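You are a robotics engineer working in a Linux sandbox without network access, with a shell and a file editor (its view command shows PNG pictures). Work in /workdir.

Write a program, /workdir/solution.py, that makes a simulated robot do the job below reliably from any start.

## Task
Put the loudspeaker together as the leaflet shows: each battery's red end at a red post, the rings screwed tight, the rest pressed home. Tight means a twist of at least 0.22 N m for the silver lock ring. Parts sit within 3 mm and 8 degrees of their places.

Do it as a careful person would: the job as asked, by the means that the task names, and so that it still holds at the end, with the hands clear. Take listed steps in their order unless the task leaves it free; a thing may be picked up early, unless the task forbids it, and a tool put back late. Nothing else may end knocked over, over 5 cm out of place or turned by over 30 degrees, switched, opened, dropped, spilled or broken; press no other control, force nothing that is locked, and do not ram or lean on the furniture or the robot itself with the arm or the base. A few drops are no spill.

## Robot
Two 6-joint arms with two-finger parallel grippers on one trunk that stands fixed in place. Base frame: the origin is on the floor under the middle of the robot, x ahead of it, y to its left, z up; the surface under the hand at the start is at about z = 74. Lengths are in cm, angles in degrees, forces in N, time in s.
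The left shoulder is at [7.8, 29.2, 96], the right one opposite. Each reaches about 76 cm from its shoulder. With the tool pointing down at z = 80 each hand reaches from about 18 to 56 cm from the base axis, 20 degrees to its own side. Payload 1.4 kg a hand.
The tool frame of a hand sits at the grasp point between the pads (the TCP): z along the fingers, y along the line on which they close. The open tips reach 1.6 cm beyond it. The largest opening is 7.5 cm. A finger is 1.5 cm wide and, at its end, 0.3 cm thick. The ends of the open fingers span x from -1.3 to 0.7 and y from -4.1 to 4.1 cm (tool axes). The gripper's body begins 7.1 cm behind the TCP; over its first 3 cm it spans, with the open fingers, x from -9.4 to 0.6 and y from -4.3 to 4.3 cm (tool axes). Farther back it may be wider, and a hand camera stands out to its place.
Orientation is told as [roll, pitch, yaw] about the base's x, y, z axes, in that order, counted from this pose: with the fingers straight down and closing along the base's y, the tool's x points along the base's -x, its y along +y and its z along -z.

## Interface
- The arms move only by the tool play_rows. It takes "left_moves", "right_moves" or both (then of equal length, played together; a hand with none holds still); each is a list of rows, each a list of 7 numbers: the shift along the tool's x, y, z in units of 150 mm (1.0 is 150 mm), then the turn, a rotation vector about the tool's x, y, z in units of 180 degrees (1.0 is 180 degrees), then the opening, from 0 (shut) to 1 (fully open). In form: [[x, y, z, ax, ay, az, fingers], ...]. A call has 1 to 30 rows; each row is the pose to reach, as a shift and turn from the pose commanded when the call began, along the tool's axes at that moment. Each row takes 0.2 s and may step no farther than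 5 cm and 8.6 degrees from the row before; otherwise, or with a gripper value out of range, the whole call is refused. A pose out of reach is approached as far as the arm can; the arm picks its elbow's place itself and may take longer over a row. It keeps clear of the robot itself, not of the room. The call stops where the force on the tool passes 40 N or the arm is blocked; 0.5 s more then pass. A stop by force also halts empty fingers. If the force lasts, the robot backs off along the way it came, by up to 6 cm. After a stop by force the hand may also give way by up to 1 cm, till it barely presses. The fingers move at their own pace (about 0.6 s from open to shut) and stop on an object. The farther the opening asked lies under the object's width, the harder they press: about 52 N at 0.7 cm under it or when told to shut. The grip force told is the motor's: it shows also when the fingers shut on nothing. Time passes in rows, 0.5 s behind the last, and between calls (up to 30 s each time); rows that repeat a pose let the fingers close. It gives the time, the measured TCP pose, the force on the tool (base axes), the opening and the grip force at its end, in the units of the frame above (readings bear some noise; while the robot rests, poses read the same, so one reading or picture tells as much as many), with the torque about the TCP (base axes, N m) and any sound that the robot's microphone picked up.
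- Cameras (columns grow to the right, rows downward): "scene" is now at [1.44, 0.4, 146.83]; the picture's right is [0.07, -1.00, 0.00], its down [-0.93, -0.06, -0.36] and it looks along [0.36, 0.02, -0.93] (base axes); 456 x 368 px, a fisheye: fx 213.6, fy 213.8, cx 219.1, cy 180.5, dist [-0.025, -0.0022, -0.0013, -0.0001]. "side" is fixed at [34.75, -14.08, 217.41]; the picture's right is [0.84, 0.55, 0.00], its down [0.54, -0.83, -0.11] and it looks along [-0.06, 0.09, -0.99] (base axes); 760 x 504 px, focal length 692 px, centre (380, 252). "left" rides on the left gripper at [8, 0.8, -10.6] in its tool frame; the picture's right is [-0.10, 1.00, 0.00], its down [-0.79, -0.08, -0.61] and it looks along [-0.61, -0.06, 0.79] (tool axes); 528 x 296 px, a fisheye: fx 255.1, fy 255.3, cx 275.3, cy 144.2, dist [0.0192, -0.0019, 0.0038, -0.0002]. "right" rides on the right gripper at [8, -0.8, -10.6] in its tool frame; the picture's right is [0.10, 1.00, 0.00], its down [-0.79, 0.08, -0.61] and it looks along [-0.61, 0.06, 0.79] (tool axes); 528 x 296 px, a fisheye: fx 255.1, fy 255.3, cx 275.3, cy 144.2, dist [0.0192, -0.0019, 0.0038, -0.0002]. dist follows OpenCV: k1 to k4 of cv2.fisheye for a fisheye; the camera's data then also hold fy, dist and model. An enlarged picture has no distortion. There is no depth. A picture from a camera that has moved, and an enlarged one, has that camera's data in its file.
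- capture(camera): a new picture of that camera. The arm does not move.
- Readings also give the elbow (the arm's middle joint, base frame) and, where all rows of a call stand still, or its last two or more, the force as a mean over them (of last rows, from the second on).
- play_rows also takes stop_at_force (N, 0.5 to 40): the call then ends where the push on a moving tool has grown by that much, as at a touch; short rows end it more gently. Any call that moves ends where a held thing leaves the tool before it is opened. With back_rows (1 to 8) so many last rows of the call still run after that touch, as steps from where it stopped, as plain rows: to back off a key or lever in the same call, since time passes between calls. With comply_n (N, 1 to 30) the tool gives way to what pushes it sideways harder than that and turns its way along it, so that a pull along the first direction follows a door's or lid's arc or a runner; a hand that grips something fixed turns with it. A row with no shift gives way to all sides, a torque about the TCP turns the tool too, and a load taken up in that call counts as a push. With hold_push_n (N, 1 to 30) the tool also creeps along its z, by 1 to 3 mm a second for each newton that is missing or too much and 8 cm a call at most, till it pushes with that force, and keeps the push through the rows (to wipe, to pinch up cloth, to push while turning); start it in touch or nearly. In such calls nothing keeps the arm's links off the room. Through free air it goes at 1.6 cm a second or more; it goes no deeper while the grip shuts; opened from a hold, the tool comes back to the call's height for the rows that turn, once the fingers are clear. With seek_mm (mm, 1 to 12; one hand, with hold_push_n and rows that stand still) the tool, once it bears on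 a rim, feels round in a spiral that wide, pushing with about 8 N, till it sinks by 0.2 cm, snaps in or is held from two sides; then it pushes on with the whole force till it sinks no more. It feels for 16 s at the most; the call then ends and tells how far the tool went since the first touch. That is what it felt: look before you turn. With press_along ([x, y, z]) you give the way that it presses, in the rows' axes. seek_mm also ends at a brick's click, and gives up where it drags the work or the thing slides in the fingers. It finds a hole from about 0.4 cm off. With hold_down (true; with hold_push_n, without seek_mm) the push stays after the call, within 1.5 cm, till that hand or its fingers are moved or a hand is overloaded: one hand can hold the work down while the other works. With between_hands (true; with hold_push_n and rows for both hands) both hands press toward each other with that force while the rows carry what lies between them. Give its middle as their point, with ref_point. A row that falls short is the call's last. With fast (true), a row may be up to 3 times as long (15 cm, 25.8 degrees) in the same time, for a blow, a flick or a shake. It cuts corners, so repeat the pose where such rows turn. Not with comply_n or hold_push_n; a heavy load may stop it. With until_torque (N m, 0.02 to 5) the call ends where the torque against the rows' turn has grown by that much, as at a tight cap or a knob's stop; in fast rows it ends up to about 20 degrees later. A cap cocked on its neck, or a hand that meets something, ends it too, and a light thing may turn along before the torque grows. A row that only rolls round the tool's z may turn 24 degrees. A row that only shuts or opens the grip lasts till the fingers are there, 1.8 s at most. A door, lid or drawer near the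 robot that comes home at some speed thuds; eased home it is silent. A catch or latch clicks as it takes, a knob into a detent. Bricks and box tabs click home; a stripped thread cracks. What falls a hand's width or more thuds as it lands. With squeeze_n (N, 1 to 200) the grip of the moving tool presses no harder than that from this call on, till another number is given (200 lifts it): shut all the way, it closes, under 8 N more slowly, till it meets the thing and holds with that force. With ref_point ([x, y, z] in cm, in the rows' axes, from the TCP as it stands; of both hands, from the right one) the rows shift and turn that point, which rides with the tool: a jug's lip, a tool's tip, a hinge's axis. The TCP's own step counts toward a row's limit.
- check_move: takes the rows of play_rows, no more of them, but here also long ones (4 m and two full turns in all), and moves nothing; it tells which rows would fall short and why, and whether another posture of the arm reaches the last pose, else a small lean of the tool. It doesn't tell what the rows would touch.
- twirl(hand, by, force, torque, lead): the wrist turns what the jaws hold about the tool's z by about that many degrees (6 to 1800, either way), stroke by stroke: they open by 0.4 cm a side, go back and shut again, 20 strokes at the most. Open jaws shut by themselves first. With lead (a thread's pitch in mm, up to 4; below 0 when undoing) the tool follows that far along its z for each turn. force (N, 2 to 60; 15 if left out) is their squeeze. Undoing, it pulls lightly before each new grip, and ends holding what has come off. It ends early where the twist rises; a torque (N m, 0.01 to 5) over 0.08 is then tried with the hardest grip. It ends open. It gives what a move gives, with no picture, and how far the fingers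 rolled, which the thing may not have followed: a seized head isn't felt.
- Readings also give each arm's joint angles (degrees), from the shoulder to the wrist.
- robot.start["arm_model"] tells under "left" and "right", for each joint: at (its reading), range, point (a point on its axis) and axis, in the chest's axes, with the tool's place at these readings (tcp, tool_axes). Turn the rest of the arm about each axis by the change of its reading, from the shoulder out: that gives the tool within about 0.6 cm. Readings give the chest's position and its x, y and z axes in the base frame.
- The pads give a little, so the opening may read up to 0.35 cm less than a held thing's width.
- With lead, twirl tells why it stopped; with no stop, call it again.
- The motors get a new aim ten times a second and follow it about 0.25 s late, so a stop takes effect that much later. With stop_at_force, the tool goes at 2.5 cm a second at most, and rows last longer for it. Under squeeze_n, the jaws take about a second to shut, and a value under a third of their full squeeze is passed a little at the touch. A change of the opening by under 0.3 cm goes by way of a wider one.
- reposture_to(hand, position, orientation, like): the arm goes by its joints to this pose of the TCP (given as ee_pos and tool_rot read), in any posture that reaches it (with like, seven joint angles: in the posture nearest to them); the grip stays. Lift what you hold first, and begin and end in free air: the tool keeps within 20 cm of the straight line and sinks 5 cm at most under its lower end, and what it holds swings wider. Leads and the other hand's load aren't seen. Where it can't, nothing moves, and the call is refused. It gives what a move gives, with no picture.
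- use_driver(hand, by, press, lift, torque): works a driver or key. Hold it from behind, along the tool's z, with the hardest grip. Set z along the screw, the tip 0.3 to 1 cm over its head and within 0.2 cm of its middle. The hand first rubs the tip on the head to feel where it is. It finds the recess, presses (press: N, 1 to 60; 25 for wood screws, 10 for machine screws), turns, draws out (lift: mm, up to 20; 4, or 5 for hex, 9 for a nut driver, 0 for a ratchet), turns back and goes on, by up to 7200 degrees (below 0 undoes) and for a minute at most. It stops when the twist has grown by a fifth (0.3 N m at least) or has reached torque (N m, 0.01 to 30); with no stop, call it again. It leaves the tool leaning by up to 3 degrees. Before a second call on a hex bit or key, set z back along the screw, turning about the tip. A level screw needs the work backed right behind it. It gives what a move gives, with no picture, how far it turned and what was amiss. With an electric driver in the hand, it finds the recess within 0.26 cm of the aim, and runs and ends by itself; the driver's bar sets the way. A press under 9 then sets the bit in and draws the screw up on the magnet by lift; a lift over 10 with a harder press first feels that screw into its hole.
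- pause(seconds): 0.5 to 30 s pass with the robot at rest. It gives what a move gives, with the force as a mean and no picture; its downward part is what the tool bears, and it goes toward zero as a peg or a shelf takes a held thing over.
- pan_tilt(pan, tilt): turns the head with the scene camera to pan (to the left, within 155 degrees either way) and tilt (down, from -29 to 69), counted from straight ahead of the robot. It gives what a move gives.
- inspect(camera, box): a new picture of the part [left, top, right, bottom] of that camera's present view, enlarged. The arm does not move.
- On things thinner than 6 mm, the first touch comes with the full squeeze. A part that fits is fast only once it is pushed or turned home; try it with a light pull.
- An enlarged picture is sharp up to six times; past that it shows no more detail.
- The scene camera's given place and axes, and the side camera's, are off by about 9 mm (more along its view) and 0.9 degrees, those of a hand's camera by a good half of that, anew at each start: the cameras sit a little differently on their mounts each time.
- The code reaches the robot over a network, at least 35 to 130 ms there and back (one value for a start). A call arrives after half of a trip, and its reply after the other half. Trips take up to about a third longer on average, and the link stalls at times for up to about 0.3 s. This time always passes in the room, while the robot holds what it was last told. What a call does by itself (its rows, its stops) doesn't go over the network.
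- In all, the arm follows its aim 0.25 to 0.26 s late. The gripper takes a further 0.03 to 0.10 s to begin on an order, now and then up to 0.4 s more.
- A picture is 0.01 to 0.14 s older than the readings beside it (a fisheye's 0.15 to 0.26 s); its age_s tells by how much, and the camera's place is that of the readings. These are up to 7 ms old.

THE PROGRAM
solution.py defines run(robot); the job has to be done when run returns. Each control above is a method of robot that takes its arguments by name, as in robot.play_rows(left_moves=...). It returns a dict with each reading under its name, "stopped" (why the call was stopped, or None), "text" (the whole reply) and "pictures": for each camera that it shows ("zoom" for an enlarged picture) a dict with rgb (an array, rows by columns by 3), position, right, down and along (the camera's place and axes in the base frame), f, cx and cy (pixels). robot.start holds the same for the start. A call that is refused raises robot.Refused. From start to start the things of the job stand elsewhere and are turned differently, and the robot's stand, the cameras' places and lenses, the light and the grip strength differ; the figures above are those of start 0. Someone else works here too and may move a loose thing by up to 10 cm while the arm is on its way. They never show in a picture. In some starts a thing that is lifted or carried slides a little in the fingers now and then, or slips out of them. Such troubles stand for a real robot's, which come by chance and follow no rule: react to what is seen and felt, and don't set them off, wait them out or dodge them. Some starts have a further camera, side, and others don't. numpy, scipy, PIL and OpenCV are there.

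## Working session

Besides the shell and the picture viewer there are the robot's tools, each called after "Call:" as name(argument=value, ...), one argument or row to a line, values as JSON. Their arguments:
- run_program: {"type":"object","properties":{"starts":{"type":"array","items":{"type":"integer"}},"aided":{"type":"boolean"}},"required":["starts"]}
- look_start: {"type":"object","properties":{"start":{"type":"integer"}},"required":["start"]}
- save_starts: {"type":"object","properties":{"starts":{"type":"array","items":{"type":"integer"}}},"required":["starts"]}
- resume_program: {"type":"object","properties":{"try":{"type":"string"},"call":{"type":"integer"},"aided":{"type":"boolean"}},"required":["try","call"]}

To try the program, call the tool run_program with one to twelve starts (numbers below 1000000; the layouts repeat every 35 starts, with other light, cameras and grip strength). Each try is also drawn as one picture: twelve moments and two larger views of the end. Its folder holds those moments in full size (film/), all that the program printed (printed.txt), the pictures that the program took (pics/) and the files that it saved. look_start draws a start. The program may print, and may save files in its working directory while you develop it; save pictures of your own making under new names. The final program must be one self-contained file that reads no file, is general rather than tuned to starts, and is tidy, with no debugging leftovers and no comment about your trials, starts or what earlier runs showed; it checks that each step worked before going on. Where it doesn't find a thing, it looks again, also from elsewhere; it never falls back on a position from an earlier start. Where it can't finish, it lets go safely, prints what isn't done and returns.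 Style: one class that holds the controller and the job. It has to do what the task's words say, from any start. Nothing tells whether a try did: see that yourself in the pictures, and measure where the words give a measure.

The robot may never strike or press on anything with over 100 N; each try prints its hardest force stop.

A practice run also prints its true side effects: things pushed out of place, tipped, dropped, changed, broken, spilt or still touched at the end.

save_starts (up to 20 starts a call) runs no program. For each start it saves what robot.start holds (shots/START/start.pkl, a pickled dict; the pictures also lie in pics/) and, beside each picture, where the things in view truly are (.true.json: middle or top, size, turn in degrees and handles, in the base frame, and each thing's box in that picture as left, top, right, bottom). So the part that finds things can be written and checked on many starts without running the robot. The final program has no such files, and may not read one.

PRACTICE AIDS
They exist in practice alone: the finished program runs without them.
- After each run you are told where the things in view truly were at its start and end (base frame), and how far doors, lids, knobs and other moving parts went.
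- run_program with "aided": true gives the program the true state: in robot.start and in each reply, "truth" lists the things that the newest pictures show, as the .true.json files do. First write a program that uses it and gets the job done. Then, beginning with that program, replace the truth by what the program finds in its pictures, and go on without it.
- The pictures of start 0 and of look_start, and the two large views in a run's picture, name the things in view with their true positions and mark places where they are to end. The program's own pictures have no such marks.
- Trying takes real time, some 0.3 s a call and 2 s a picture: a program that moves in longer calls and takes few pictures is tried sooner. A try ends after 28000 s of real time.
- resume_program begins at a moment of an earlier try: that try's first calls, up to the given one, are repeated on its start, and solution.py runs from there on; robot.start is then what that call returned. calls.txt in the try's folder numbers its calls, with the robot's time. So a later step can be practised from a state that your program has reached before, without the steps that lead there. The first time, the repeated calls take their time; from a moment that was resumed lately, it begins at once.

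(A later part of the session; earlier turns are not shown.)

```bash
cd /workdir && cat src/25_gripper.py src/28_arm.py src/30_parts.py
```

```text
# ---------------------------------------------------------------- the gripper's shape

FINGER_OUTLINE = np.array([(0.65, 2.03, -4.21), (0.64, 0.755, -1.14), (0.62, 0.283, 1.55), (0.62, 0.13, 1.62),
                           (0.54, 0.01, 1.616), (-0.47, 0.006, 1.593), (-1.745, 0.007, 0.18), (-4.4, 0.185, -2.75)])
FINGER_SECTIONS = [(1.62, -0.47, 0.63, 0.3), (-1.14, -2.95, 0.65, 0.76), (-5.6, -7.0, 0.7, 2.65)]


def finger_edges(opening):
    """Edge samples of the fingers' outline as the hand's camera sees it."""
    points, tangents = [], []
    for side in (1, -1):
        corners = (FINGER_OUTLINE + [0, opening / 2, 0]) * [1, side, 1]
        for a, b in zip(corners, corners[1:]):
            count = int(length(b - a) / 0.12) + 2
            points.append(a + (np.arange(count)[:, None] + 0.5) / count * (b - a))
            tangents.append(np.tile(unit(b - a), (count, 1)))
    points = np.vstack(points)
    return points, np.vstack(tangents), np.full(len(points), 0.12), np.arange(len(points))


def box_corners(xs, ys, zs):
    return np.array([(x, y, z) for x in xs for y in ys for z in zs], float)


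def gripper_pieces(opening):
    """Convex pieces, as corners in the tool frame: two tips, two finger roots and the slide."""
    pieces = []
    for sections in zip(FINGER_SECTIONS, FINGER_SECTIONS[1:]):
        for side in (1, -1):
            pieces.append(np.vstack([box_corners((back, front), side * (opening / 2 + np.array([0, thick])), [z])
                                     for z, back, front, thick in sections]))
    half = max(4.6, opening / 2 + 2.8)
    return pieces + [box_corners((-9.4, 0.9), (-half, half), (-5.5, -9.5))]


def mask_convex(view, pieces, margin):
    """Marks what convex pieces cover, and `margin` pixels round them, as unusable."""
    for corners in pieces:
        hull = cv2.convexHull(project(view, corners).clip(-9000, 9000).astype(np.int32))
        cv2.fillConvexPoly(view.usable, hull, 0)
        cv2.polylines(view.usable, [hull], True, 0, 2 * margin + 1)


CAMERA_BOX = box_corners((6.6, 9.4), (-2.1, 2.1), (-9.2, -12.2))


def filled(corners, gap):
    """Points on the sides of a box with eight corners, about `gap` apart."""
    grid = corners.reshape(2, 2, 2, 3)
    counts = [int(np.linalg.norm(np.diff(grid, axis=k), axis=-1).max() / gap) + 2 for k in range(3)]
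    blends = [np.c_[np.linspace(1, 0, n), np.linspace(0, 1, n)] for n in counts]
    points = np.einsum('ai,bj,ck,ijkd->abcd', *blends, grid)
    side = np.ones(counts, bool)
    side[1:-1, 1:-1, 1:-1] = False
    return points[side]


@lru_cache(None)
def gripper_points(narrow, wide):
    """Points on the fingertips and on the rest of the hand while the jaws move between two openings."""
    tips, rest = [], [filled(gripper_pieces(wide)[-1], 2.0), filled(CAMERA_BOX, 1.5),
                      filled(box_corners((-8, -0.5), (-3.5, 3.5), (-10, -21)), 3.6),
                      np.linspace((1, 0, -11), (6.5, 0, -11), 5)]
    for side in (1, -1):
        for z in np.arange(1.62, -5.6, -0.3):
            back, front, thick = (np.interp(-z, *np.array(FINGER_SECTIONS).T[[0, k]] * [[-1], [1]]) for k in (1, 2, 3))
            xs = np.linspace(back, front, 4 if z > 1.5 else 3)
            if z > -1.2:
                tips += [(x, side * (wide / 2 + thick), z) for x in xs]
                tips += [(x, side * narrow / 2, z) for x in (xs if z > 1.5 else (back, front))]
            elif round(z / 0.3) % 2:
                rest.append([(x, side * y, z) for x in xs for y in (narrow / 2, wide / 2 + thick)])
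    return np.array(tips), np.vstack(rest)


def depth_in_finger(points):
    """How far points lie inside the outline of a finger's face."""
    x, z = points[..., 0], points[..., 2]
    return np.minimum(np.minimum(0.63 - x, 1.6 - z), 0.744 * (x + 0.47) + 0.668 * (1.6 - z))


# ---------------------------------------------------------------- the arms

SIDES = {'left': 1, 'right': -1}
TOOL_DOWN = np.diag([-1.0, 1, -1, 1])
WRIST = np.array([-4.4, 0, -16.63])
LINKS = [((6, 0, 96), Z), ((2, 0, 0), Y), ((0, 0, 26.4), Y), ((24.5, 0, 6), Y), ((0, 0, -7.4), X), ((0, 0, 0), Z)]
JOINT_LOW = np.array([-100, -80, -68, -176, -86, -116])
JOINT_HIGH = np.array([100, 110, 80, -4, 86, 116])


def joint_frames(hand, joints):
    """The frame behind each joint, and last the tool's."""
    pose, frames = shift(0, 30 * SIDES[hand], 0), []
    for (link, axis), joint in zip(LINKS, joints):
        pose = pose @ twist(np.r_[link, axis * np.radians(joint)])
        frames.append(pose)
    return frames + [pose @ TOOL_DOWN @ shift(-WRIST)]


def forward(hand, joints):
    return joint_frames(hand, joints)[-1]


def solve_joints(hand, tools):
    """Joint angles for a tool pose or a stack of them; the elbow reads too straight where out of reach."""
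    wrist = tools[..., :3, 3] + tools[..., :3, :3] @ WRIST - [6, 30 * SIDES[hand], 96]
    pan = np.arctan2(wrist[..., 1], wrist[..., 0])
    axes, cos, sin = tools[..., :3, :3] * [-1, 1, -1], np.cos(pan)[..., None], np.sin(pan)[..., None]
    out, across = cos * axes[..., 0, :] + sin * axes[..., 1, :], cos * axes[..., 1, :] - sin * axes[..., 0, :]
    pitch = np.arctan2(out[..., 2], axes[..., 2, 2])
    roll, spin = -np.arcsin(across[..., 2].clip(-1, 1)), np.arctan2(across[..., 0], across[..., 1])
    x = np.hypot(wrist[..., 0], wrist[..., 1]) - 2 + 7.4 * np.sin(pitch)
    z = wrist[..., 2] + 7.4 * np.cos(pitch)
    upper, fore = 26.4, np.hypot(24.5, 6)
    bend = np.arccos(((x * x + z * z - upper ** 2 - fore ** 2) / (2 * upper * fore)).clip(-1, 1))
    shoulder = np.arctan2(x, z) - np.arctan2(fore * np.sin(bend), upper + fore * np.cos(bend))
    elbow = bend - np.arctan2(24.5, 6)
    return np.degrees(np.stack([pan, shoulder, elbow, pitch - shoulder - elbow, roll, spin], -1))


def tool_attitude(yaw, tilt, roll=0.0):
    """The tool facing `yaw`, its fingers swung forward by `tilt` from straight down."""
    return turn(Z, yaw) @ turn(Y, -tilt) @ turn(X, roll) @ TOOL_DOWN


# What is unknown about an arm: joint offsets, sag under its weight, play in the gears, the place of its
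# base, and a remainder (shift and turn of the tool) that holds only near the present posture.
OFFSET, SAG, SLACK, BASE, REMAINDER = slice(0, 6), slice(6, 12), slice(12, 18), slice(18, 21), slice(21, 27)
PLAY = np.array([0.2, 0.2, 0.15, 0.3, 0.3, 0.3])
ERROR_SPREAD = np.r_[1.5, 1.5, 2, 3, 3, 3, 0, 0.5, 0.5, 1, 1, 0.5, 0.5 * PLAY, 1.2, 1.2, 0.4, [0.13] * 3, [0.007] * 3]
FRICTION = np.array([0.2, 1.15, 0.75, 0.5, 0.38, 0.35])
STIFFNESS = np.radians([80, 80, 80, 10, 10, 10])


def burden(joints):
    """The weight that each joint bears, in rough shares."""
    shoulder, elbow, pitch = np.radians(np.cumsum(joints[1:4]))
    roll, spin = np.radians(joints[4:])
    return np.array([0, np.sin(shoulder), np.cos(elbow), -np.sin(pitch), -np.sin(roll) * np.cos(pitch),
                     np.sin(pitch) * np.sin(spin)])


def joint_errors(arm, joints, slack):
    return arm.errors[OFFSET] + arm.errors[SAG] * burden(joints) - arm.errors[SLACK] * slack


def true_joints(arm):
    return arm.joints + joint_errors(arm, arm.joints, arm.slack)


def true_tool(arm):
    tool = shift(arm.errors[BASE]) @ forward(arm.name, true_joints(arm))
    return motion_about(tool[:3, 3], arm.errors[REMAINDER]) @ tool


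def true_joints_for(arm, tool):
    return solve_joints(arm.name, shift(-arm.errors[BASE]) @ motion_about(tool[:3, 3], -arm.errors[REMAINDER]) @ tool)


def jacobian(hand, joints, point):
    """Shift of a point on the tool (cm) and the tool's turn for each radian of each joint."""
    frames = joint_frames(hand, joints)
    axes = [frame[:3, :3] @ axis for frame, (_, axis) in zip(frames, LINKS)]
    return np.array([np.r_[np.cross(axis, point - frame[:3, 3]), axis] for frame, axis in zip(frames, axes)]).T


def error_effects(arm, point):
    """How each of an arm's errors shifts and turns the hand about a point."""
    per_degree = np.radians(jacobian(arm.name, true_joints(arm), point - arm.errors[BASE]))
    remainder = np.eye(6)
    remainder[:3, 3:] = np.cross(np.eye(3), point - true_tool(arm)[:3, 3]).T
    return np.hstack([per_degree, per_degree * burden(arm.joints), -per_degree * arm.slack, np.eye(6, 3), remainder])


# ---------------------------------------------------------------- the kit

TABLE, MAT = 74.0, 75.1
BAY, COLLAR, DECK = 6.62, 7.1, 3.6
PINS = [(2.47, 9.97), (2.47, -9.97)]
PEGS = [(1.71, 1.8), (0.61, -1.8)]
SHAFT, PORT, TWEETER_HOLES = (-1.4, 0), (1.4, 0), [(0, 2.75), (0, -2.75)]


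def case_solids():
    solids = [block(DARK, (5.97, 24.52), 0, 0.38, corner=0.5), block(DARK, (5.97, 21), 0.38, 2.38, corner=0.5),
              block(AIR, (5.44, 20.47), 0.38, 2.38, corner=0.24)]
    for side, pin, peg in zip((1, -1), PINS, PEGS):
        bay = (0, side * BAY)
        solids += [block(DARK, (3.53, 0.33), 0.38, 2.84, (0, side * 11.4)),
                   block(DARK, (2.52, 7.08), 0.38, 1.02, bay), block(AIR, (2.02, 6.58), 0.38, 1.02, bay),
                   block(DARK, (4.02, 0.54), 0.38, 0.78, (0, side * 1.8)), rod(LIGHT, 0.24, 0.78, 1.5, peg, 0.1),
                   rod(DARK, 0.5, 0.38, 2.38, pin), rod(DARK, 0.195, 2.38, 3.02, pin, 0.1)]
        for end in (1, -1):
            solids += [block(LIGHT, (1.2, 0.22), 1.02, 1.89, (0, side * BAY + end * 3.4)),
                       block(LIGHT, (0.586, 2.775), 0, 0.325, (end * 3.353, side * 11.458)),
                       block(LIGHT, (2.2, 0.586), 0, 0.325, (end * 1.96, side * 12.553))]
    return solids


def baffle_solids():
    solids = [lathe(TEAL, [(0.48, 0), (0.55, 0.07), (0.55, 1.13), (0.48, 1.2)], core=(2.45, 9.95))]
    for at in (0, COLLAR), (0, -COLLAR):
        solids += [rod(TEAL, 2.366, 1.2, 2.0, at, 0.07), lathe(AIR, [(2.12, 0), (2.12, 1.93), (2.19, 2.001)], at)]
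    for radius, places in (0.8, TWEETER_HOLES + [PORT]), (0.324, [SHAFT]), (0.23, PINS):
        solids += [lathe(AIR, [(radius, 0), (radius, 1.13), (radius + 0.07, 1.201)], at) for at in places]
    return solids


def board_solids():
    return [block(BLUE, (4.4, 5.0), 0, 0.16, corner=0.285), *(rod(AIR, 0.25, 0, 0.16, at) for at in PEGS),
            block(LIGHT, (1.38, 1.38), 0.16, 1.39, SHAFT), rod(LIGHT, 0.293, 1.39, 4.0, SHAFT, 0.08),
            rod(LIGHT, 0.32, 0.16, 0.91, (-0.5, 1.8)), rod(LIGHT, 0.32, 0.16, 0.91, (-1.4, 1.8)),
            block(DARK, (0.98, 0.98), 0.16, 0.23, (0.5, 0))]


SOLIDS = {
    'case': case_solids(),
    'battery': [lathe(PURPLE, [(0.82, 0), (0.9, 0.08), (0.9, 5.2)]), rod(RED, 0.9, 5.2, 6.5, bevel=0.08)],
    'board': board_solids(),
    'baffle': baffle_solids(),
    'woofer': [lathe(LIGHT, [(1.17, 0), (1.25, 0.08), (1.25, 0.8)]),
               lathe(DARK, [(1.33, 0.8), (2.1, 1.65), (2.1, 1.97), (2.35, 1.971), (2.35, 2.53), (2.28, 2.6)]),
               rod(AIR, 1.97, 2.41, 2.6), rod(YELLOW, 1.59, 2.3, 2.41)],
    'ring': [rod(LIGHT, 2.8, 0, 1.9, bevel=0.07),
             lathe(AIR, [(2.53, 0), (2.53, 1.3), (2.14, 1.301), (2.14, 1.54), (2.41, 1.541), (2.41, 1.9)])],
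    'grille': [lathe(DARK, [(2.27, 0), (2.35, 0.08), (2.35, 0.9), (2.25, 1.0)])],
    'tweeter': [lathe(DARK, [(0.7, 0), (0.8, 0.1), (0.8, 1.0)]), rod(ORANGE, 1.15, 1.0, 1.9, bevel=0.08),
                rod(DARK, 0.743, 1.8, 1.9)],
    'tube': [lathe(LIGHT, [(0.72, 0), (0.8, 0.08), (0.8, 1.42), (1.0, 1.421), (1.0, 2.2)]),
             lathe(AIR, [(0.59, 0), (0.59, 2.04), (0.75, 2.201)])],
    'knob': [rod(YELLOW, 0.88, 0, 1.5, bevel=0.1), rod(AIR, 0.32, 0, 1.1)],
    'bumper': [block(ORANGE, (5.8, 1.6), 0, 3.2, corner=0.42), block(AIR, (3.7, 0.45), 0, 2.6)],
}


@lru_cache(None)
def shape_of(kind):
    return build_shape(SOLIDS[kind], 0.2 if kind in ('case', 'baffle') else 0.1)


def hold(width, centre, reach, closing=Y, bearings=(0,), cost=0.0):
    """Two opposite patches that the pads can pinch; `reach` is their half size, across and along."""
    frames = [shift(centre) @ turn(Z, bearing) @ swing(Y, closing) for bearing in bearings]
    return Record(width=width, frames=frames, reach=reach, cost=cost)


def part(seats, entry, holds, spins=36, rests=(0, 180), let_go=0.0, push=18.0, presses=((0, 0),)):
    """`entry` and `let_go` are heights over the seat: where the part first meets the kit and from where it
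    may be pushed home after release.  `rests` are the tilts at which it can lie, `spins` its symmetry."""
    return Record(seats=seats, entry=entry, holds=holds, rests=rests, let_go=let_go, push=push, presses=presses,
                  spins=np.array([turn(Z, 360 * k / spins) for k in range(spins)]))


ALL_ROUND, BOTH_WAYS = range(0, 360, 15), (0, 180)
PARTS = {
    'battery': part([shift(0, y, 1.3) @ turn(X, 90) @ shift(0, 0, -3.25) for y in (BAY, -BAY)], 1.4,
                    [hold(1.8, (0, 0, 3.25), (0, 1.2)), hold(6.5, (0, 0, 3.25), (0.5, 0.5), Z, BOTH_WAYS, 3)],
                    rests=(90,), let_go=0.6),
    'board': part([shift(0, 0, 0.8)], 0.75, [hold(0.59, (*SHAFT, 2.8), (0, 1.1), bearings=ALL_ROUND)],
                  spins=1, rests=(0,)),
    'baffle': part([shift(0, 0, 2.4)], 2.4,
                   [hold(4.73, (0, y, 1.6), (0, 0.33), bearings=ALL_ROUND, cost=1) for y in (COLLAR, -COLLAR)]
                   + [hold(6.0, (0, 0, 0.6), (0.8, 0.5), bearings=(90, 270))], spins=1, rests=(0,)),
    'woofer': part([shift(0, y, 2.43) for y in (COLLAR, -COLLAR)], 1.0,
                   [hold(4.7, (0, 0, 2.26), (0, 0.28)), hold(2.5, (0, 0, 0.42), (0, 0.35), cost=2)],
                   rests=(0, 59, 180), let_go=0.25),
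    'ring': part([shift(0, y, 3.72) for y in (COLLAR, -COLLAR)], 1.35, [hold(5.6, (0, 0, 0.95), (0, 0.85))]),
    'grille': part([shift(0, y, 5.26) for y in (COLLAR, -COLLAR)], 0.4, [hold(4.7, (0, 0, 0.5), (0, 0.4))]),
    'tweeter': part([shift(*at, DECK - 1.0) for at in TWEETER_HOLES], 1.0,
                    [hold(2.3, (0, 0, 1.42), (0, 0.4)), hold(1.9, (0, 0, 0.95), (0.5, 0.5), Z, BOTH_WAYS, 2)],
                    rests=(0, 70, 180), let_go=0.5),
    'tube': part([shift(*PORT, DECK - 1.42)], 1.42,
                 [hold(2.0, (0, 0, 1.8), (0, 0.38)), hold(2.2, (0, 0, 1.1), (0.55, 0.55), Z, BOTH_WAYS, 2)],
                 rests=(0, 81, 180), let_go=0.8),
    'knob': part([shift(*SHAFT, 3.75)], 1.05,
                 [hold(1.76, (0, 0, 0.72), (0, 0.65)), hold(1.5, (0, 0, 0.75), (0.5, 0.5), Z, BOTH_WAYS, 2)],
                 rests=(0, 90, 180), let_go=0.5),
    'bumper': part([shift(0, y, 0.4) for y in (11.4, -11.4)], 2.45,
                   [hold(1.6, (0, 0, 1.6), (2.4, 1.5)), hold(5.8, (0, 0, 1.6), (0.4, 1.5), X, cost=0.5),
                    hold(3.2, (0, 0, 1.6), (2.4, 0.7), Z, BOTH_WAYS, 1)],
                   spins=2, rests=(0, 90, 180), let_go=1.5),
}
```

```bash
cd /workdir && cat src/35_planning.py src/50_controller.py
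```

```text
# ---------------------------------------------------------------- heights and clearance

CELL = 0.125
MAP_CORNER, MAP_SIZE = np.array([0.0, -70.0]), (760, 1120)
MARGINS = (0.04, 0.15, 0.3, 0.6, 1.2, 2.4)
CROWDING = (np.inf, 3.0, 1.0, 0.4, 0.15, 0.0)


def cells_of(points):
    cell = ((points[..., :2] - MAP_CORNER) / CELL).astype(np.int32)
    return cell[..., 0].clip(0, MAP_SIZE[0] - 1), cell[..., 1].clip(0, MAP_SIZE[1] - 1)


def widened(heights, radius):
    size = 2 * int(round(radius / CELL)) + 1
    return cv2.dilate(heights, cv2.getStructuringElement(cv2.MORPH_ELLIPSE, (size, size)))


def relief(ground, things):
    """Height maps of the ground with the things on it, one for each margin of safety."""
    sure, loose = ground.copy(), np.zeros_like(ground)
    for thing in things:
        points = apply(thing.pose, shape_of(thing.kind).skin)
        np.maximum.at(sure if thing.seated else loose, cells_of(points), points[:, 2])
    heights = np.maximum(sure, widened(loose, 0.25))
    return np.array([widened(heights, margin) + np.float32(margin) for margin in MARGINS])


def gaps(heights, tools, points):
    """The least height of points, carried by each of a stack of tool poses, over a height map."""
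    spots = np.einsum('nij,pj->npi', tools[:, :3, :3].astype(np.float32), points.astype(np.float32), optimize=True)
    spots += tools[:, None, :3, 3].astype(np.float32)
    return (spots[..., 2] - heights[cells_of(spots)]).min(1)


def crowding_cost(maps, tools, narrow, wide):
    """How close the hand comes to anything at each pose; infinite where it would touch."""
    cost = np.zeros(len(tools))
    for points, spare in zip(gripper_points(round(narrow, 1), round(wide, 1)), (0, 2)):
        near = np.flatnonzero(np.isfinite(cost))
        for level in range(4 - spare // 2, -1, -1):
            near = near[gaps(maps[level + spare], tools[near], points) < 0] if len(near) else near
            cost[near] += CROWDING[level]
    return cost


def posture_cost(arm, tools):
    """How awkward each tool pose is for an arm; infinite where it is out of reach."""
    true = solve_joints(arm.name, shift(-arm.errors[BASE]) @ tools)
    read = true - arm.errors[OFFSET]
    room = np.minimum(read - JOINT_LOW, JOINT_HIGH - read)
    room[..., 2] = np.minimum(room[..., 2], true[..., 2] - JOINT_LOW[2])
    cost = np.sum((1 - room / [12, 12, 35, 12, 12, 25]).clip(0) ** 2 * [2, 2, 4, 2, 2, 2], -1)
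    lean = np.degrees(np.arcsin(-tools[..., 2, 0].clip(-1, 1)))
    cost += ((lean - 12) / 22) ** 2 + (tools[..., 2, 1] / 0.3) ** 2
    wrist = tools[..., :3, 3] + tools[..., :3, :3] @ WRIST
    camera = tools[..., :3, 3] + tools[..., :3, :3] @ CAMERA_BOX.mean(0)
    cramped = (np.minimum(camera[..., 0], wrist[..., 0] - 3) < 11) | (tools[..., 2, 2] > -0.5)
    return np.where((room.min(-1) < 2) | cramped, np.inf, cost)


def way_out(tools):
    """The direction in which the jaws leave a thing: as nearly upward as their faces allow."""
    closing = tools[..., :3, 1]
    return unit(Z - closing * closing[..., 2:])


def stance_cost(arm, maps, tools, width, spare):
    """The cost of working at each tool pose with the jaws `spare` wider than a thing."""
    above = tools.copy()
    above[:, :3, 3] += 2.5 * way_out(tools)
    cost = np.maximum(posture_cost(arm, tools), posture_cost(arm, above))
    able = np.flatnonzero(np.isfinite(cost))
    cost[able] += crowding_cost(maps, tools[able], width, min(width + spare, 7.5))
    return cost


# ---------------------------------------------------------------- grasps

@lru_cache(None)
def grasps_of(kind):
    """Ways to hold a part: tool poses in its frame, with their widths and costs."""
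    specks = shape_of(kind).specks
    tools, widths, costs = [], [], []
    for pinch in PARTS[kind].holds:
        across, along = pinch.reach
        patch = np.array([(x, 0, z) for x in np.linspace(-across, across, 15 if across else 1)
                          for z in np.linspace(-along, along, 15)])
        for swung in range(-180, 180, 6 if len(pinch.frames) < 3 else 9):
            attitude = turn(Y, swung) @ TOOL_DOWN
            for tool, cost in pinches(attitude, patch, pinch.reach):
                for frame in pinch.frames:
                    local = apply(inverse(frame @ tool), specks)
                    beside = np.abs(local[:, 1]) - pinch.width / 2
                    if not np.any((beside > 0.08) & (beside < 2) & (depth_in_finger(local) > -0.15)):
                        tools.append(frame @ tool)
                        widths.append(pinch.width)
                        costs.append(cost + pinch.cost)
    return Record(tools=np.array(tools), widths=np.array(widths), costs=np.array(costs))


def pinches(attitude, patch, reach):
    """Places of the tool, at one attitude, at which the pads cover enough of a patch."""
    found = {}
    for down in (Z, -Z, X, -X):
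        ahead = -down @ attitude[:3, 2]
        if ahead < 0.55:
            continue
        aside = np.cross(Y, down)
        tip = attitude[:3, :3] @ [0.05 - 0.45 * down @ attitude[:3, 0], 0, 1.6]
        half, broad = np.abs(down)[[0, 2]] @ reach, np.abs(aside)[[0, 2]] @ reach
        for offset in (0,) if broad < 1 else (0, broad - 0.6, 0.6 - broad):
            for depth in (0.3, 0.45, 0.6, 0.8, 1.1, 1.5):
                tool = shift(down * (half - depth) + aside * offset - tip) @ attitude
                local = apply(inverse(tool), patch)
                inside = depth_in_finger(local) * (local[:, 0] > -1.0)
                if inside.max() > 0.15 and depth < 2 * half + 0.85:
                    span = length(np.ptp(local[inside > 0.05], axis=0))
                    cost = 0.12 / inside.max() ** 2 * 0.5 + 0.5 / (span + 0.1) + 0.2 * abs(offset)
                    found[depth, offset, tuple(down)] = tool, cost
    return found.values()


# ---------------------------------------------------------------- the controller and the job

class Setback(Exception):
    """A step did not work out; the job looks again and tries anew."""


def read_pose(reply, hand):
    pose = shift(reply[hand + '_ee_pos'])
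    pose[:3, :3] = Rotation.from_euler('xyz', reply[hand + '_tool_rot'], degrees=True).as_matrix()
    return pose @ TOOL_DOWN


def new_arm(hand, start):
    pose, lens = read_pose(start, hand), start['pictures'][hand]
    errors = np.zeros(len(ERROR_SPREAD))
    errors[SLACK] = PLAY
    return Record(name=hand, lens=lens, mount=inverse(pose) @ view_of(lens).pose, command=pose,
                  joints=solve_joints(hand, pose), slack=np.zeros(6), way=np.ones(6, int), errors=errors,
                  doubt=np.diag(ERROR_SPREAD ** 2), lead=np.array([-FRICTION, FRICTION]), opening=7.5, width=7.5,
                  squeeze=0.0, held=None, parked=False)


def new_thing(kind, pose, seated=False):
    return Record(kind=kind, pose=pose, seated=seated, grip=None, failures=0)


def middle_of(thing):
    return apply(thing.pose, shape_of(thing.kind).middle)


class Assembler:
    def __init__(self, robot):
        self.robot = robot
        self.arms = [new_arm(hand, robot.start) for hand in SIDES]
        self.ground = np.full(MAP_SIZE, MAT, np.float32)
        self.things = []
        self.case = None
        self.maps = relief(self.ground, [])

    # ------------------------------------------------------------ moving

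    def note(self, reply):
        """Takes the readings of a reply into the state of both arms."""
        for arm in self.arms:
            joints = solve_joints(arm.name, read_pose(reply, arm.name))
            step, arm.joints = joints - arm.joints, joints
            arm.slack = (arm.slack + step / PLAY).clip(-1, 1)
            travel = np.abs(step).sum()
            keep = np.ones(len(ERROR_SPREAD))
            keep[REMAINDER] = np.exp(-(travel / 50) ** 2 - 0.02 * min(travel, 1))
            arm.errors *= keep
            arm.doubt = arm.doubt * np.outer(keep, keep) + np.diag((1 - keep ** 2) * ERROR_SPREAD ** 2)
            arm.width, arm.squeeze = reply[arm.name + '_width'], reply[arm.name + '_grasp_force']
        return reply

    def send(self, arm, commands, openings=None, **options):
        """Plays commanded poses, dividing long steps.  Tells whether they all ran."""
        steps, last = [], arm.command
        for pose, opening in zip(commands, openings or [arm.opening] * len(commands)):
            distance, degrees = apart(last, pose)
            count = int(max(distance / 4.8, degrees / 7.5)) + 1
            steps += [(between(last, pose, (k + 1) / count), opening) for k in range(count)]
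            last = pose
        while steps:
            rows = []
            while steps and len(rows) < 30 and apart(arm.command, steps[0][0])[1] < 80:
                last, arm.opening = steps.pop(0)
                six = untwist(inverse(arm.command) @ last)
                rows.append([*map(float, np.r_[six[:3] / 15, six[3:] / np.pi]), min(max(arm.opening / 7.5, 0.0), 1.0)])
            reply = self.note(self.robot.play_rows(**{arm.name + '_moves': rows}, **options))
            arm.command = last
            if reply['stopped'] or 'out of reach' in reply['text']:
                arm.command = read_pose(reply, arm.name)
                return False
        return True

    def follow(self, arm, path, rest=1, forces=None, learn=False):
        """Takes the true tool through poses, leading each joint by its friction and play.

        `forces` gives the downward push at each pose, for which the soft joints are wound up.
        """
        aim, at, read = solve_joints(arm.name, arm.command), true_joints(arm), arm.joints
        commands, driven = [], np.zeros(6, bool)
        for k, pose in enumerate(path):
            goal = true_joints_for(arm, pose)
            way = np.where(goal > at, 1, -1)
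            moving = np.abs(goal - at) > np.where(way == arm.way, 1, 2.5) * np.array([2, 2, 3, 4, 5, 15]) / 100
            arm.way, at, driven = np.where(moving, way, arm.way), np.where(moving, goal, at), driven | moving
            read = np.where(moving, goal - joint_errors(arm, goal - arm.errors[OFFSET], arm.way), read)
            aim = np.where(driven, read + arm.lead[(arm.way + 1) // 2, range(6)], aim)
            wind_up = -forces[k] * jacobian(arm.name, at, pose[:3, 3])[2] / 100 / STIFFNESS if forces else 0
            commands.append(forward(arm.name, aim + wind_up))
        arm.parked = False
        done = self.send(arm, commands + commands[-1:] * rest)
        if learn and done:
            index = (arm.way + 1) // 2, range(6)
            arm.lead[index] += driven * (read - arm.joints).clip(-0.5, 0.5)
            nominal = np.array([-FRICTION, FRICTION])
            arm.lead = nominal + (arm.lead - nominal).clip(-1.0, 1.0)
        return done

    def line(self, arm, goal, speed):
        """Poses from the tool's present one straight to `goal`, at so many cm a second."""
        start = true_tool(arm)
        distance, degrees = apart(start, goal)
        count = int(max(distance, degrees / 4) / (0.2 * speed)) + 1
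        return [between(start, goal, (k + 1) / count) for k in range(count)]

    def settle(self, arm, goal, tolerance=0.05, speed=3.0, point=(0, 0, 1.5)):
        """Brings a point of the tool to rest within `tolerance` of where it is at `goal`."""
        for _ in range(4):
            if not self.follow(arm, self.line(arm, goal, speed), rest=2, learn=True):
                raise Setback('the arm was stopped')
            tool = true_tool(arm)
            if length(apply(tool, point) - apply(goal, point)) < tolerance and apart(tool, goal)[1] < 12 * tolerance:
                return

    def raised(self, arm, pose, lift):
        """A pose so much higher, drawn in toward the shoulder as far as the arm needs for that."""
        inward = unit((pose[:3, 3] - [6, 30 * SIDES[arm.name], 0]) * [-1, -1, 0])
        for pull in np.arange(0, 15, 0.5):
            higher = shift(lift * Z + pull * inward) @ pose
            if true_joints_for(arm, higher)[2] - max(arm.errors[2], 0) > JOINT_LOW[2] + 4:
                break
        return higher

    def travel(self, arm, goal):
        """Takes the hand, and what it holds, over everything in the way to a pose."""
        start, end = true_joints(arm), true_joints_for(arm, goal)
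        shares = np.linspace(0, 1, int(np.abs(end - start).max() / 4.5) + 2)
        poses = np.array([shift(arm.errors[BASE]) @ forward(arm.name, start + (end - start) * s) for s in shares])
        points = np.vstack(gripper_points(0.0, round(arm.width, 0)))
        if arm.held:
            points = np.vstack([points, apply(arm.held.grip, shape_of(arm.held.kind).specks)])
        needed = poses[:, 2, 3] - gaps(self.maps[-1], poses, points)
        needed = ndimage.maximum_filter1d(needed, 3)
        needed = np.minimum(np.maximum.accumulate(needed), np.maximum.accumulate(needed[::-1])[::-1])
        path = [self.raised(arm, pose, max(0, height - pose[2, 3])) for pose, height in zip(poses, needed)]
        rise = self.line(arm, path[0], 10) + path[:1] if needed[0] > poses[0, 2, 3] + 0.3 else []
        count = int(apart(path[-1], goal)[0] / 1.5) + 1
        sink = [between(path[-1], goal, k / count) for k in range(count + 1)]
        if not self.follow(arm, rise + path[1:] + sink, rest=2):
            raise Setback('the arm was stopped on its way')
        arm.slack = np.where(np.abs(end - start) > 2 * PLAY, arm.way, arm.slack)

    def set_jaws(self, arm, opening, steps=1, rest=2):
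        openings = list(np.linspace(min(arm.opening, arm.width), opening, steps + 1)[1:]) + [opening] * rest
        self.send(arm, [arm.command] * len(openings), openings)

    def park(self, arm):
        if not arm.parked:
            side = SIDES[arm.name]
            self.travel(arm, shift(23, 42 * side, 97) @ tool_attitude(30 * side, 0))
            arm.parked = True

    def engage(self, arm):
        """Clears the table of the other arm."""
        for other in self.arms:
            if other is not arm:
                self.park(other)

    def remap(self, without=None):
        self.maps = relief(self.ground, [t for t in self.things if t is not without and t.grip is None])

    # ------------------------------------------------------------ looking with the hands

    def hand_view(self, arm, point, radius):
        """An enlarged picture round a point, in the tool's frame and with the gripper masked."""
        local = apply(inverse(true_tool(arm) @ arm.mount), point)
        box = zoom_box(arm.lens, local, np.arctan(radius / length(local)), 88)
        view = seen_from(view_of(self.robot.inspect(camera=arm.name, box=box)['pictures']['zoom']), arm.mount)
        mask_convex(view, gripper_pieces(arm.width), 3)
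        return view

    def calibrate_mount(self, arm):
        """Finds where the camera sits on the hand from the outline of the fingers."""
        self.set_jaws(arm, 4.0)
        view = self.hand_view(arm, true_tool(arm)[:3, 3], 4.8)
        view.usable[:] = 1
        edges = finger_edges(arm.width)
        guesses = [shift(unit(arm.mount[:3, 3]) * d) for d in np.arange(-2, 2.1, 0.5)]
        fits = [fit_pose(view, lambda eye: edges, guess, covariance(0.6, 0.5), 0.2, prior=np.eye(4))
                for guess in search_pose(view, lambda eye: edges, guesses, (0, 0, 0), 4, 1.5, 0.05)[:3]]
        fit = max(fits, key=lambda fit: fit.support)
        if fit.support > 0.75:
            arm.mount = inverse(fit.pose) @ arm.mount
        return fit.support > 0.75

    def hand_spread(self, arm, point):
        effects = error_effects(arm, point)
        return effects @ arm.doubt @ effects.T + covariance(0.03, 0.1)

    def absorb(self, arm, fit, expected, pivot, spread):
        """Shares what a fit differs from the expected pose between the arm's errors and the thing's pose."""
        point = apply(expected, pivot)
        effects, total = error_effects(arm, point), self.hand_spread(arm, point) + spread
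        relative = inverse(true_tool(arm)) @ fit.pose
        gain = arm.doubt @ effects.T
        arm.errors = arm.errors - gain @ np.linalg.solve(total, motion_between(pivot, expected, fit.pose))
        arm.doubt = arm.doubt - gain @ fit.information @ np.linalg.inv(np.eye(6) + total @ fit.information) @ gain.T
        if not spread.any():
            arm.errors[REMAINDER] += motion_between((0, 0, 0), true_tool(arm), expected @ inverse(relative))
        return true_tool(arm) @ relative

    def fix_on_kit(self, arm, view, point):
        """Corrects the hand's pose by where the picture shows the case and what is seated in it."""
        view = seen_from(view, view.pose)
        if arm.held:
            mask_convex(view, [apply(arm.held.grip, shape_of(arm.held.kind).specks)], 4)
        view.pose = true_tool(arm) @ arm.mount
        eye, into = view.pose[:3, 3], inverse(self.case.pose)
        bodies, screens = ([(shape_of(t.kind), into @ t.pose) for t in self.things
                            if t.grip is None and t.seated == seated] for seated in (True, False))
        edges_at, pivot = edge_source(bodies, screens), apply(into, point)
        spread = self.hand_spread(arm, point)
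        doubt = np.sqrt(np.trace(spread[:3, :3]))
        fit = fit_pose(view, edges_at, self.case.pose, spread, min(0.1 + doubt, 0.4), pivot)
        if fit.support < 0.6 or doubt > 0.5:
            guesses = [shift(point + unit(eye - point) * d) @ turn(eye - point, a) @ shift(-point) @ self.case.pose
                       for a in np.array([0, -1, 1, -2, 2]) * min(2 * doubt, 3) for d in (0, -1, 1)]
            for guess in search_pose(view, edges_at, guesses, pivot, 13, min(1 + 2 * doubt, 5), 0.15)[:3]:
                other = fit_pose(view, edges_at, guess, spread + covariance(0.2, 1), 0.35, pivot, self.case.pose)
                fit = max(fit, other, key=lambda fit: fit.support)
        if fit.support < 0.5:
            return False
        self.absorb(arm, fit, self.case.pose, pivot, np.zeros((6, 6)))
        return True

    def fix_in_hand(self, arm, view):
        """Measures how the held part sits in the fingers."""
        thing, shape = arm.held, shape_of(arm.held.kind)
        edges_at = edge_source([(shape, np.eye(4))])
        pivot = apply(inverse(thing.grip), (0, 0, 1.0))
        spread = covariance((0.3, 0.1, 0.3), (3, 6, 5))
        fit = fit_pose(view, edges_at, thing.grip, spread, 0.15, pivot)
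        if fit.support < 0.65:
            guesses = [thing.grip] + [shift(0, 0, 1) @ turn(axis, degrees) @ shift(0, 0, -1) @ thing.grip
                                      for axis in (Y, Z) for degrees in (-16, -8, 8, 16)]
            for guess in search_pose(view, edges_at, guesses, pivot, min(shape.radius, 7), 1.0, 0.06)[:3]:
                other = fit_pose(view, edges_at, guess, spread * 4, 0.2, pivot, thing.grip)
                fit = max(fit, other, key=lambda fit: fit.support)
        if fit.support > 0.5:
            thing.grip = fit.pose
        return fit.support > 0.5

    def fix_on_thing(self, arm, thing, guesses=()):
        """Measures where a loose part lies before the hand."""
        shape = shape_of(thing.kind)
        point, edges_at = middle_of(thing), edge_source([(shape, np.eye(4))])
        view = self.hand_view(arm, point, shape.radius + 2)
        view.pose = true_tool(arm) @ arm.mount
        total = self.hand_spread(arm, point) + thing.spread
        doubt = np.sqrt(np.trace(total[:3, :3]))
        starts = [thing.pose]
        if doubt > 0.3:
            nearer = unit(view.pose[:3, 3] - point)
            poses = [shift(nearer * d) @ pose for pose in [thing.pose, *guesses] for d in (0, -doubt, doubt)]
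            starts = search_pose(view, edge_source([(shape, np.eye(4))]), poses, shape.middle, shape.radius,
                                 min(3 * doubt, 2.5), 0.04 + shape.radius / 100)[:4]
        fit = max((fit_pose(view, edges_at, start, total, 0.2, shape.middle, thing.pose) for start in starts),
                  key=lambda fit: fit.support)
        if fit.support < 0.55:
            return False
        thing.pose = self.absorb(arm, fit, thing.pose, shape.middle, thing.spread)
        thing.spread = np.linalg.inv(np.linalg.inv(thing.spread) + fit.information) + covariance(0.05, 0.5)
        return True
```

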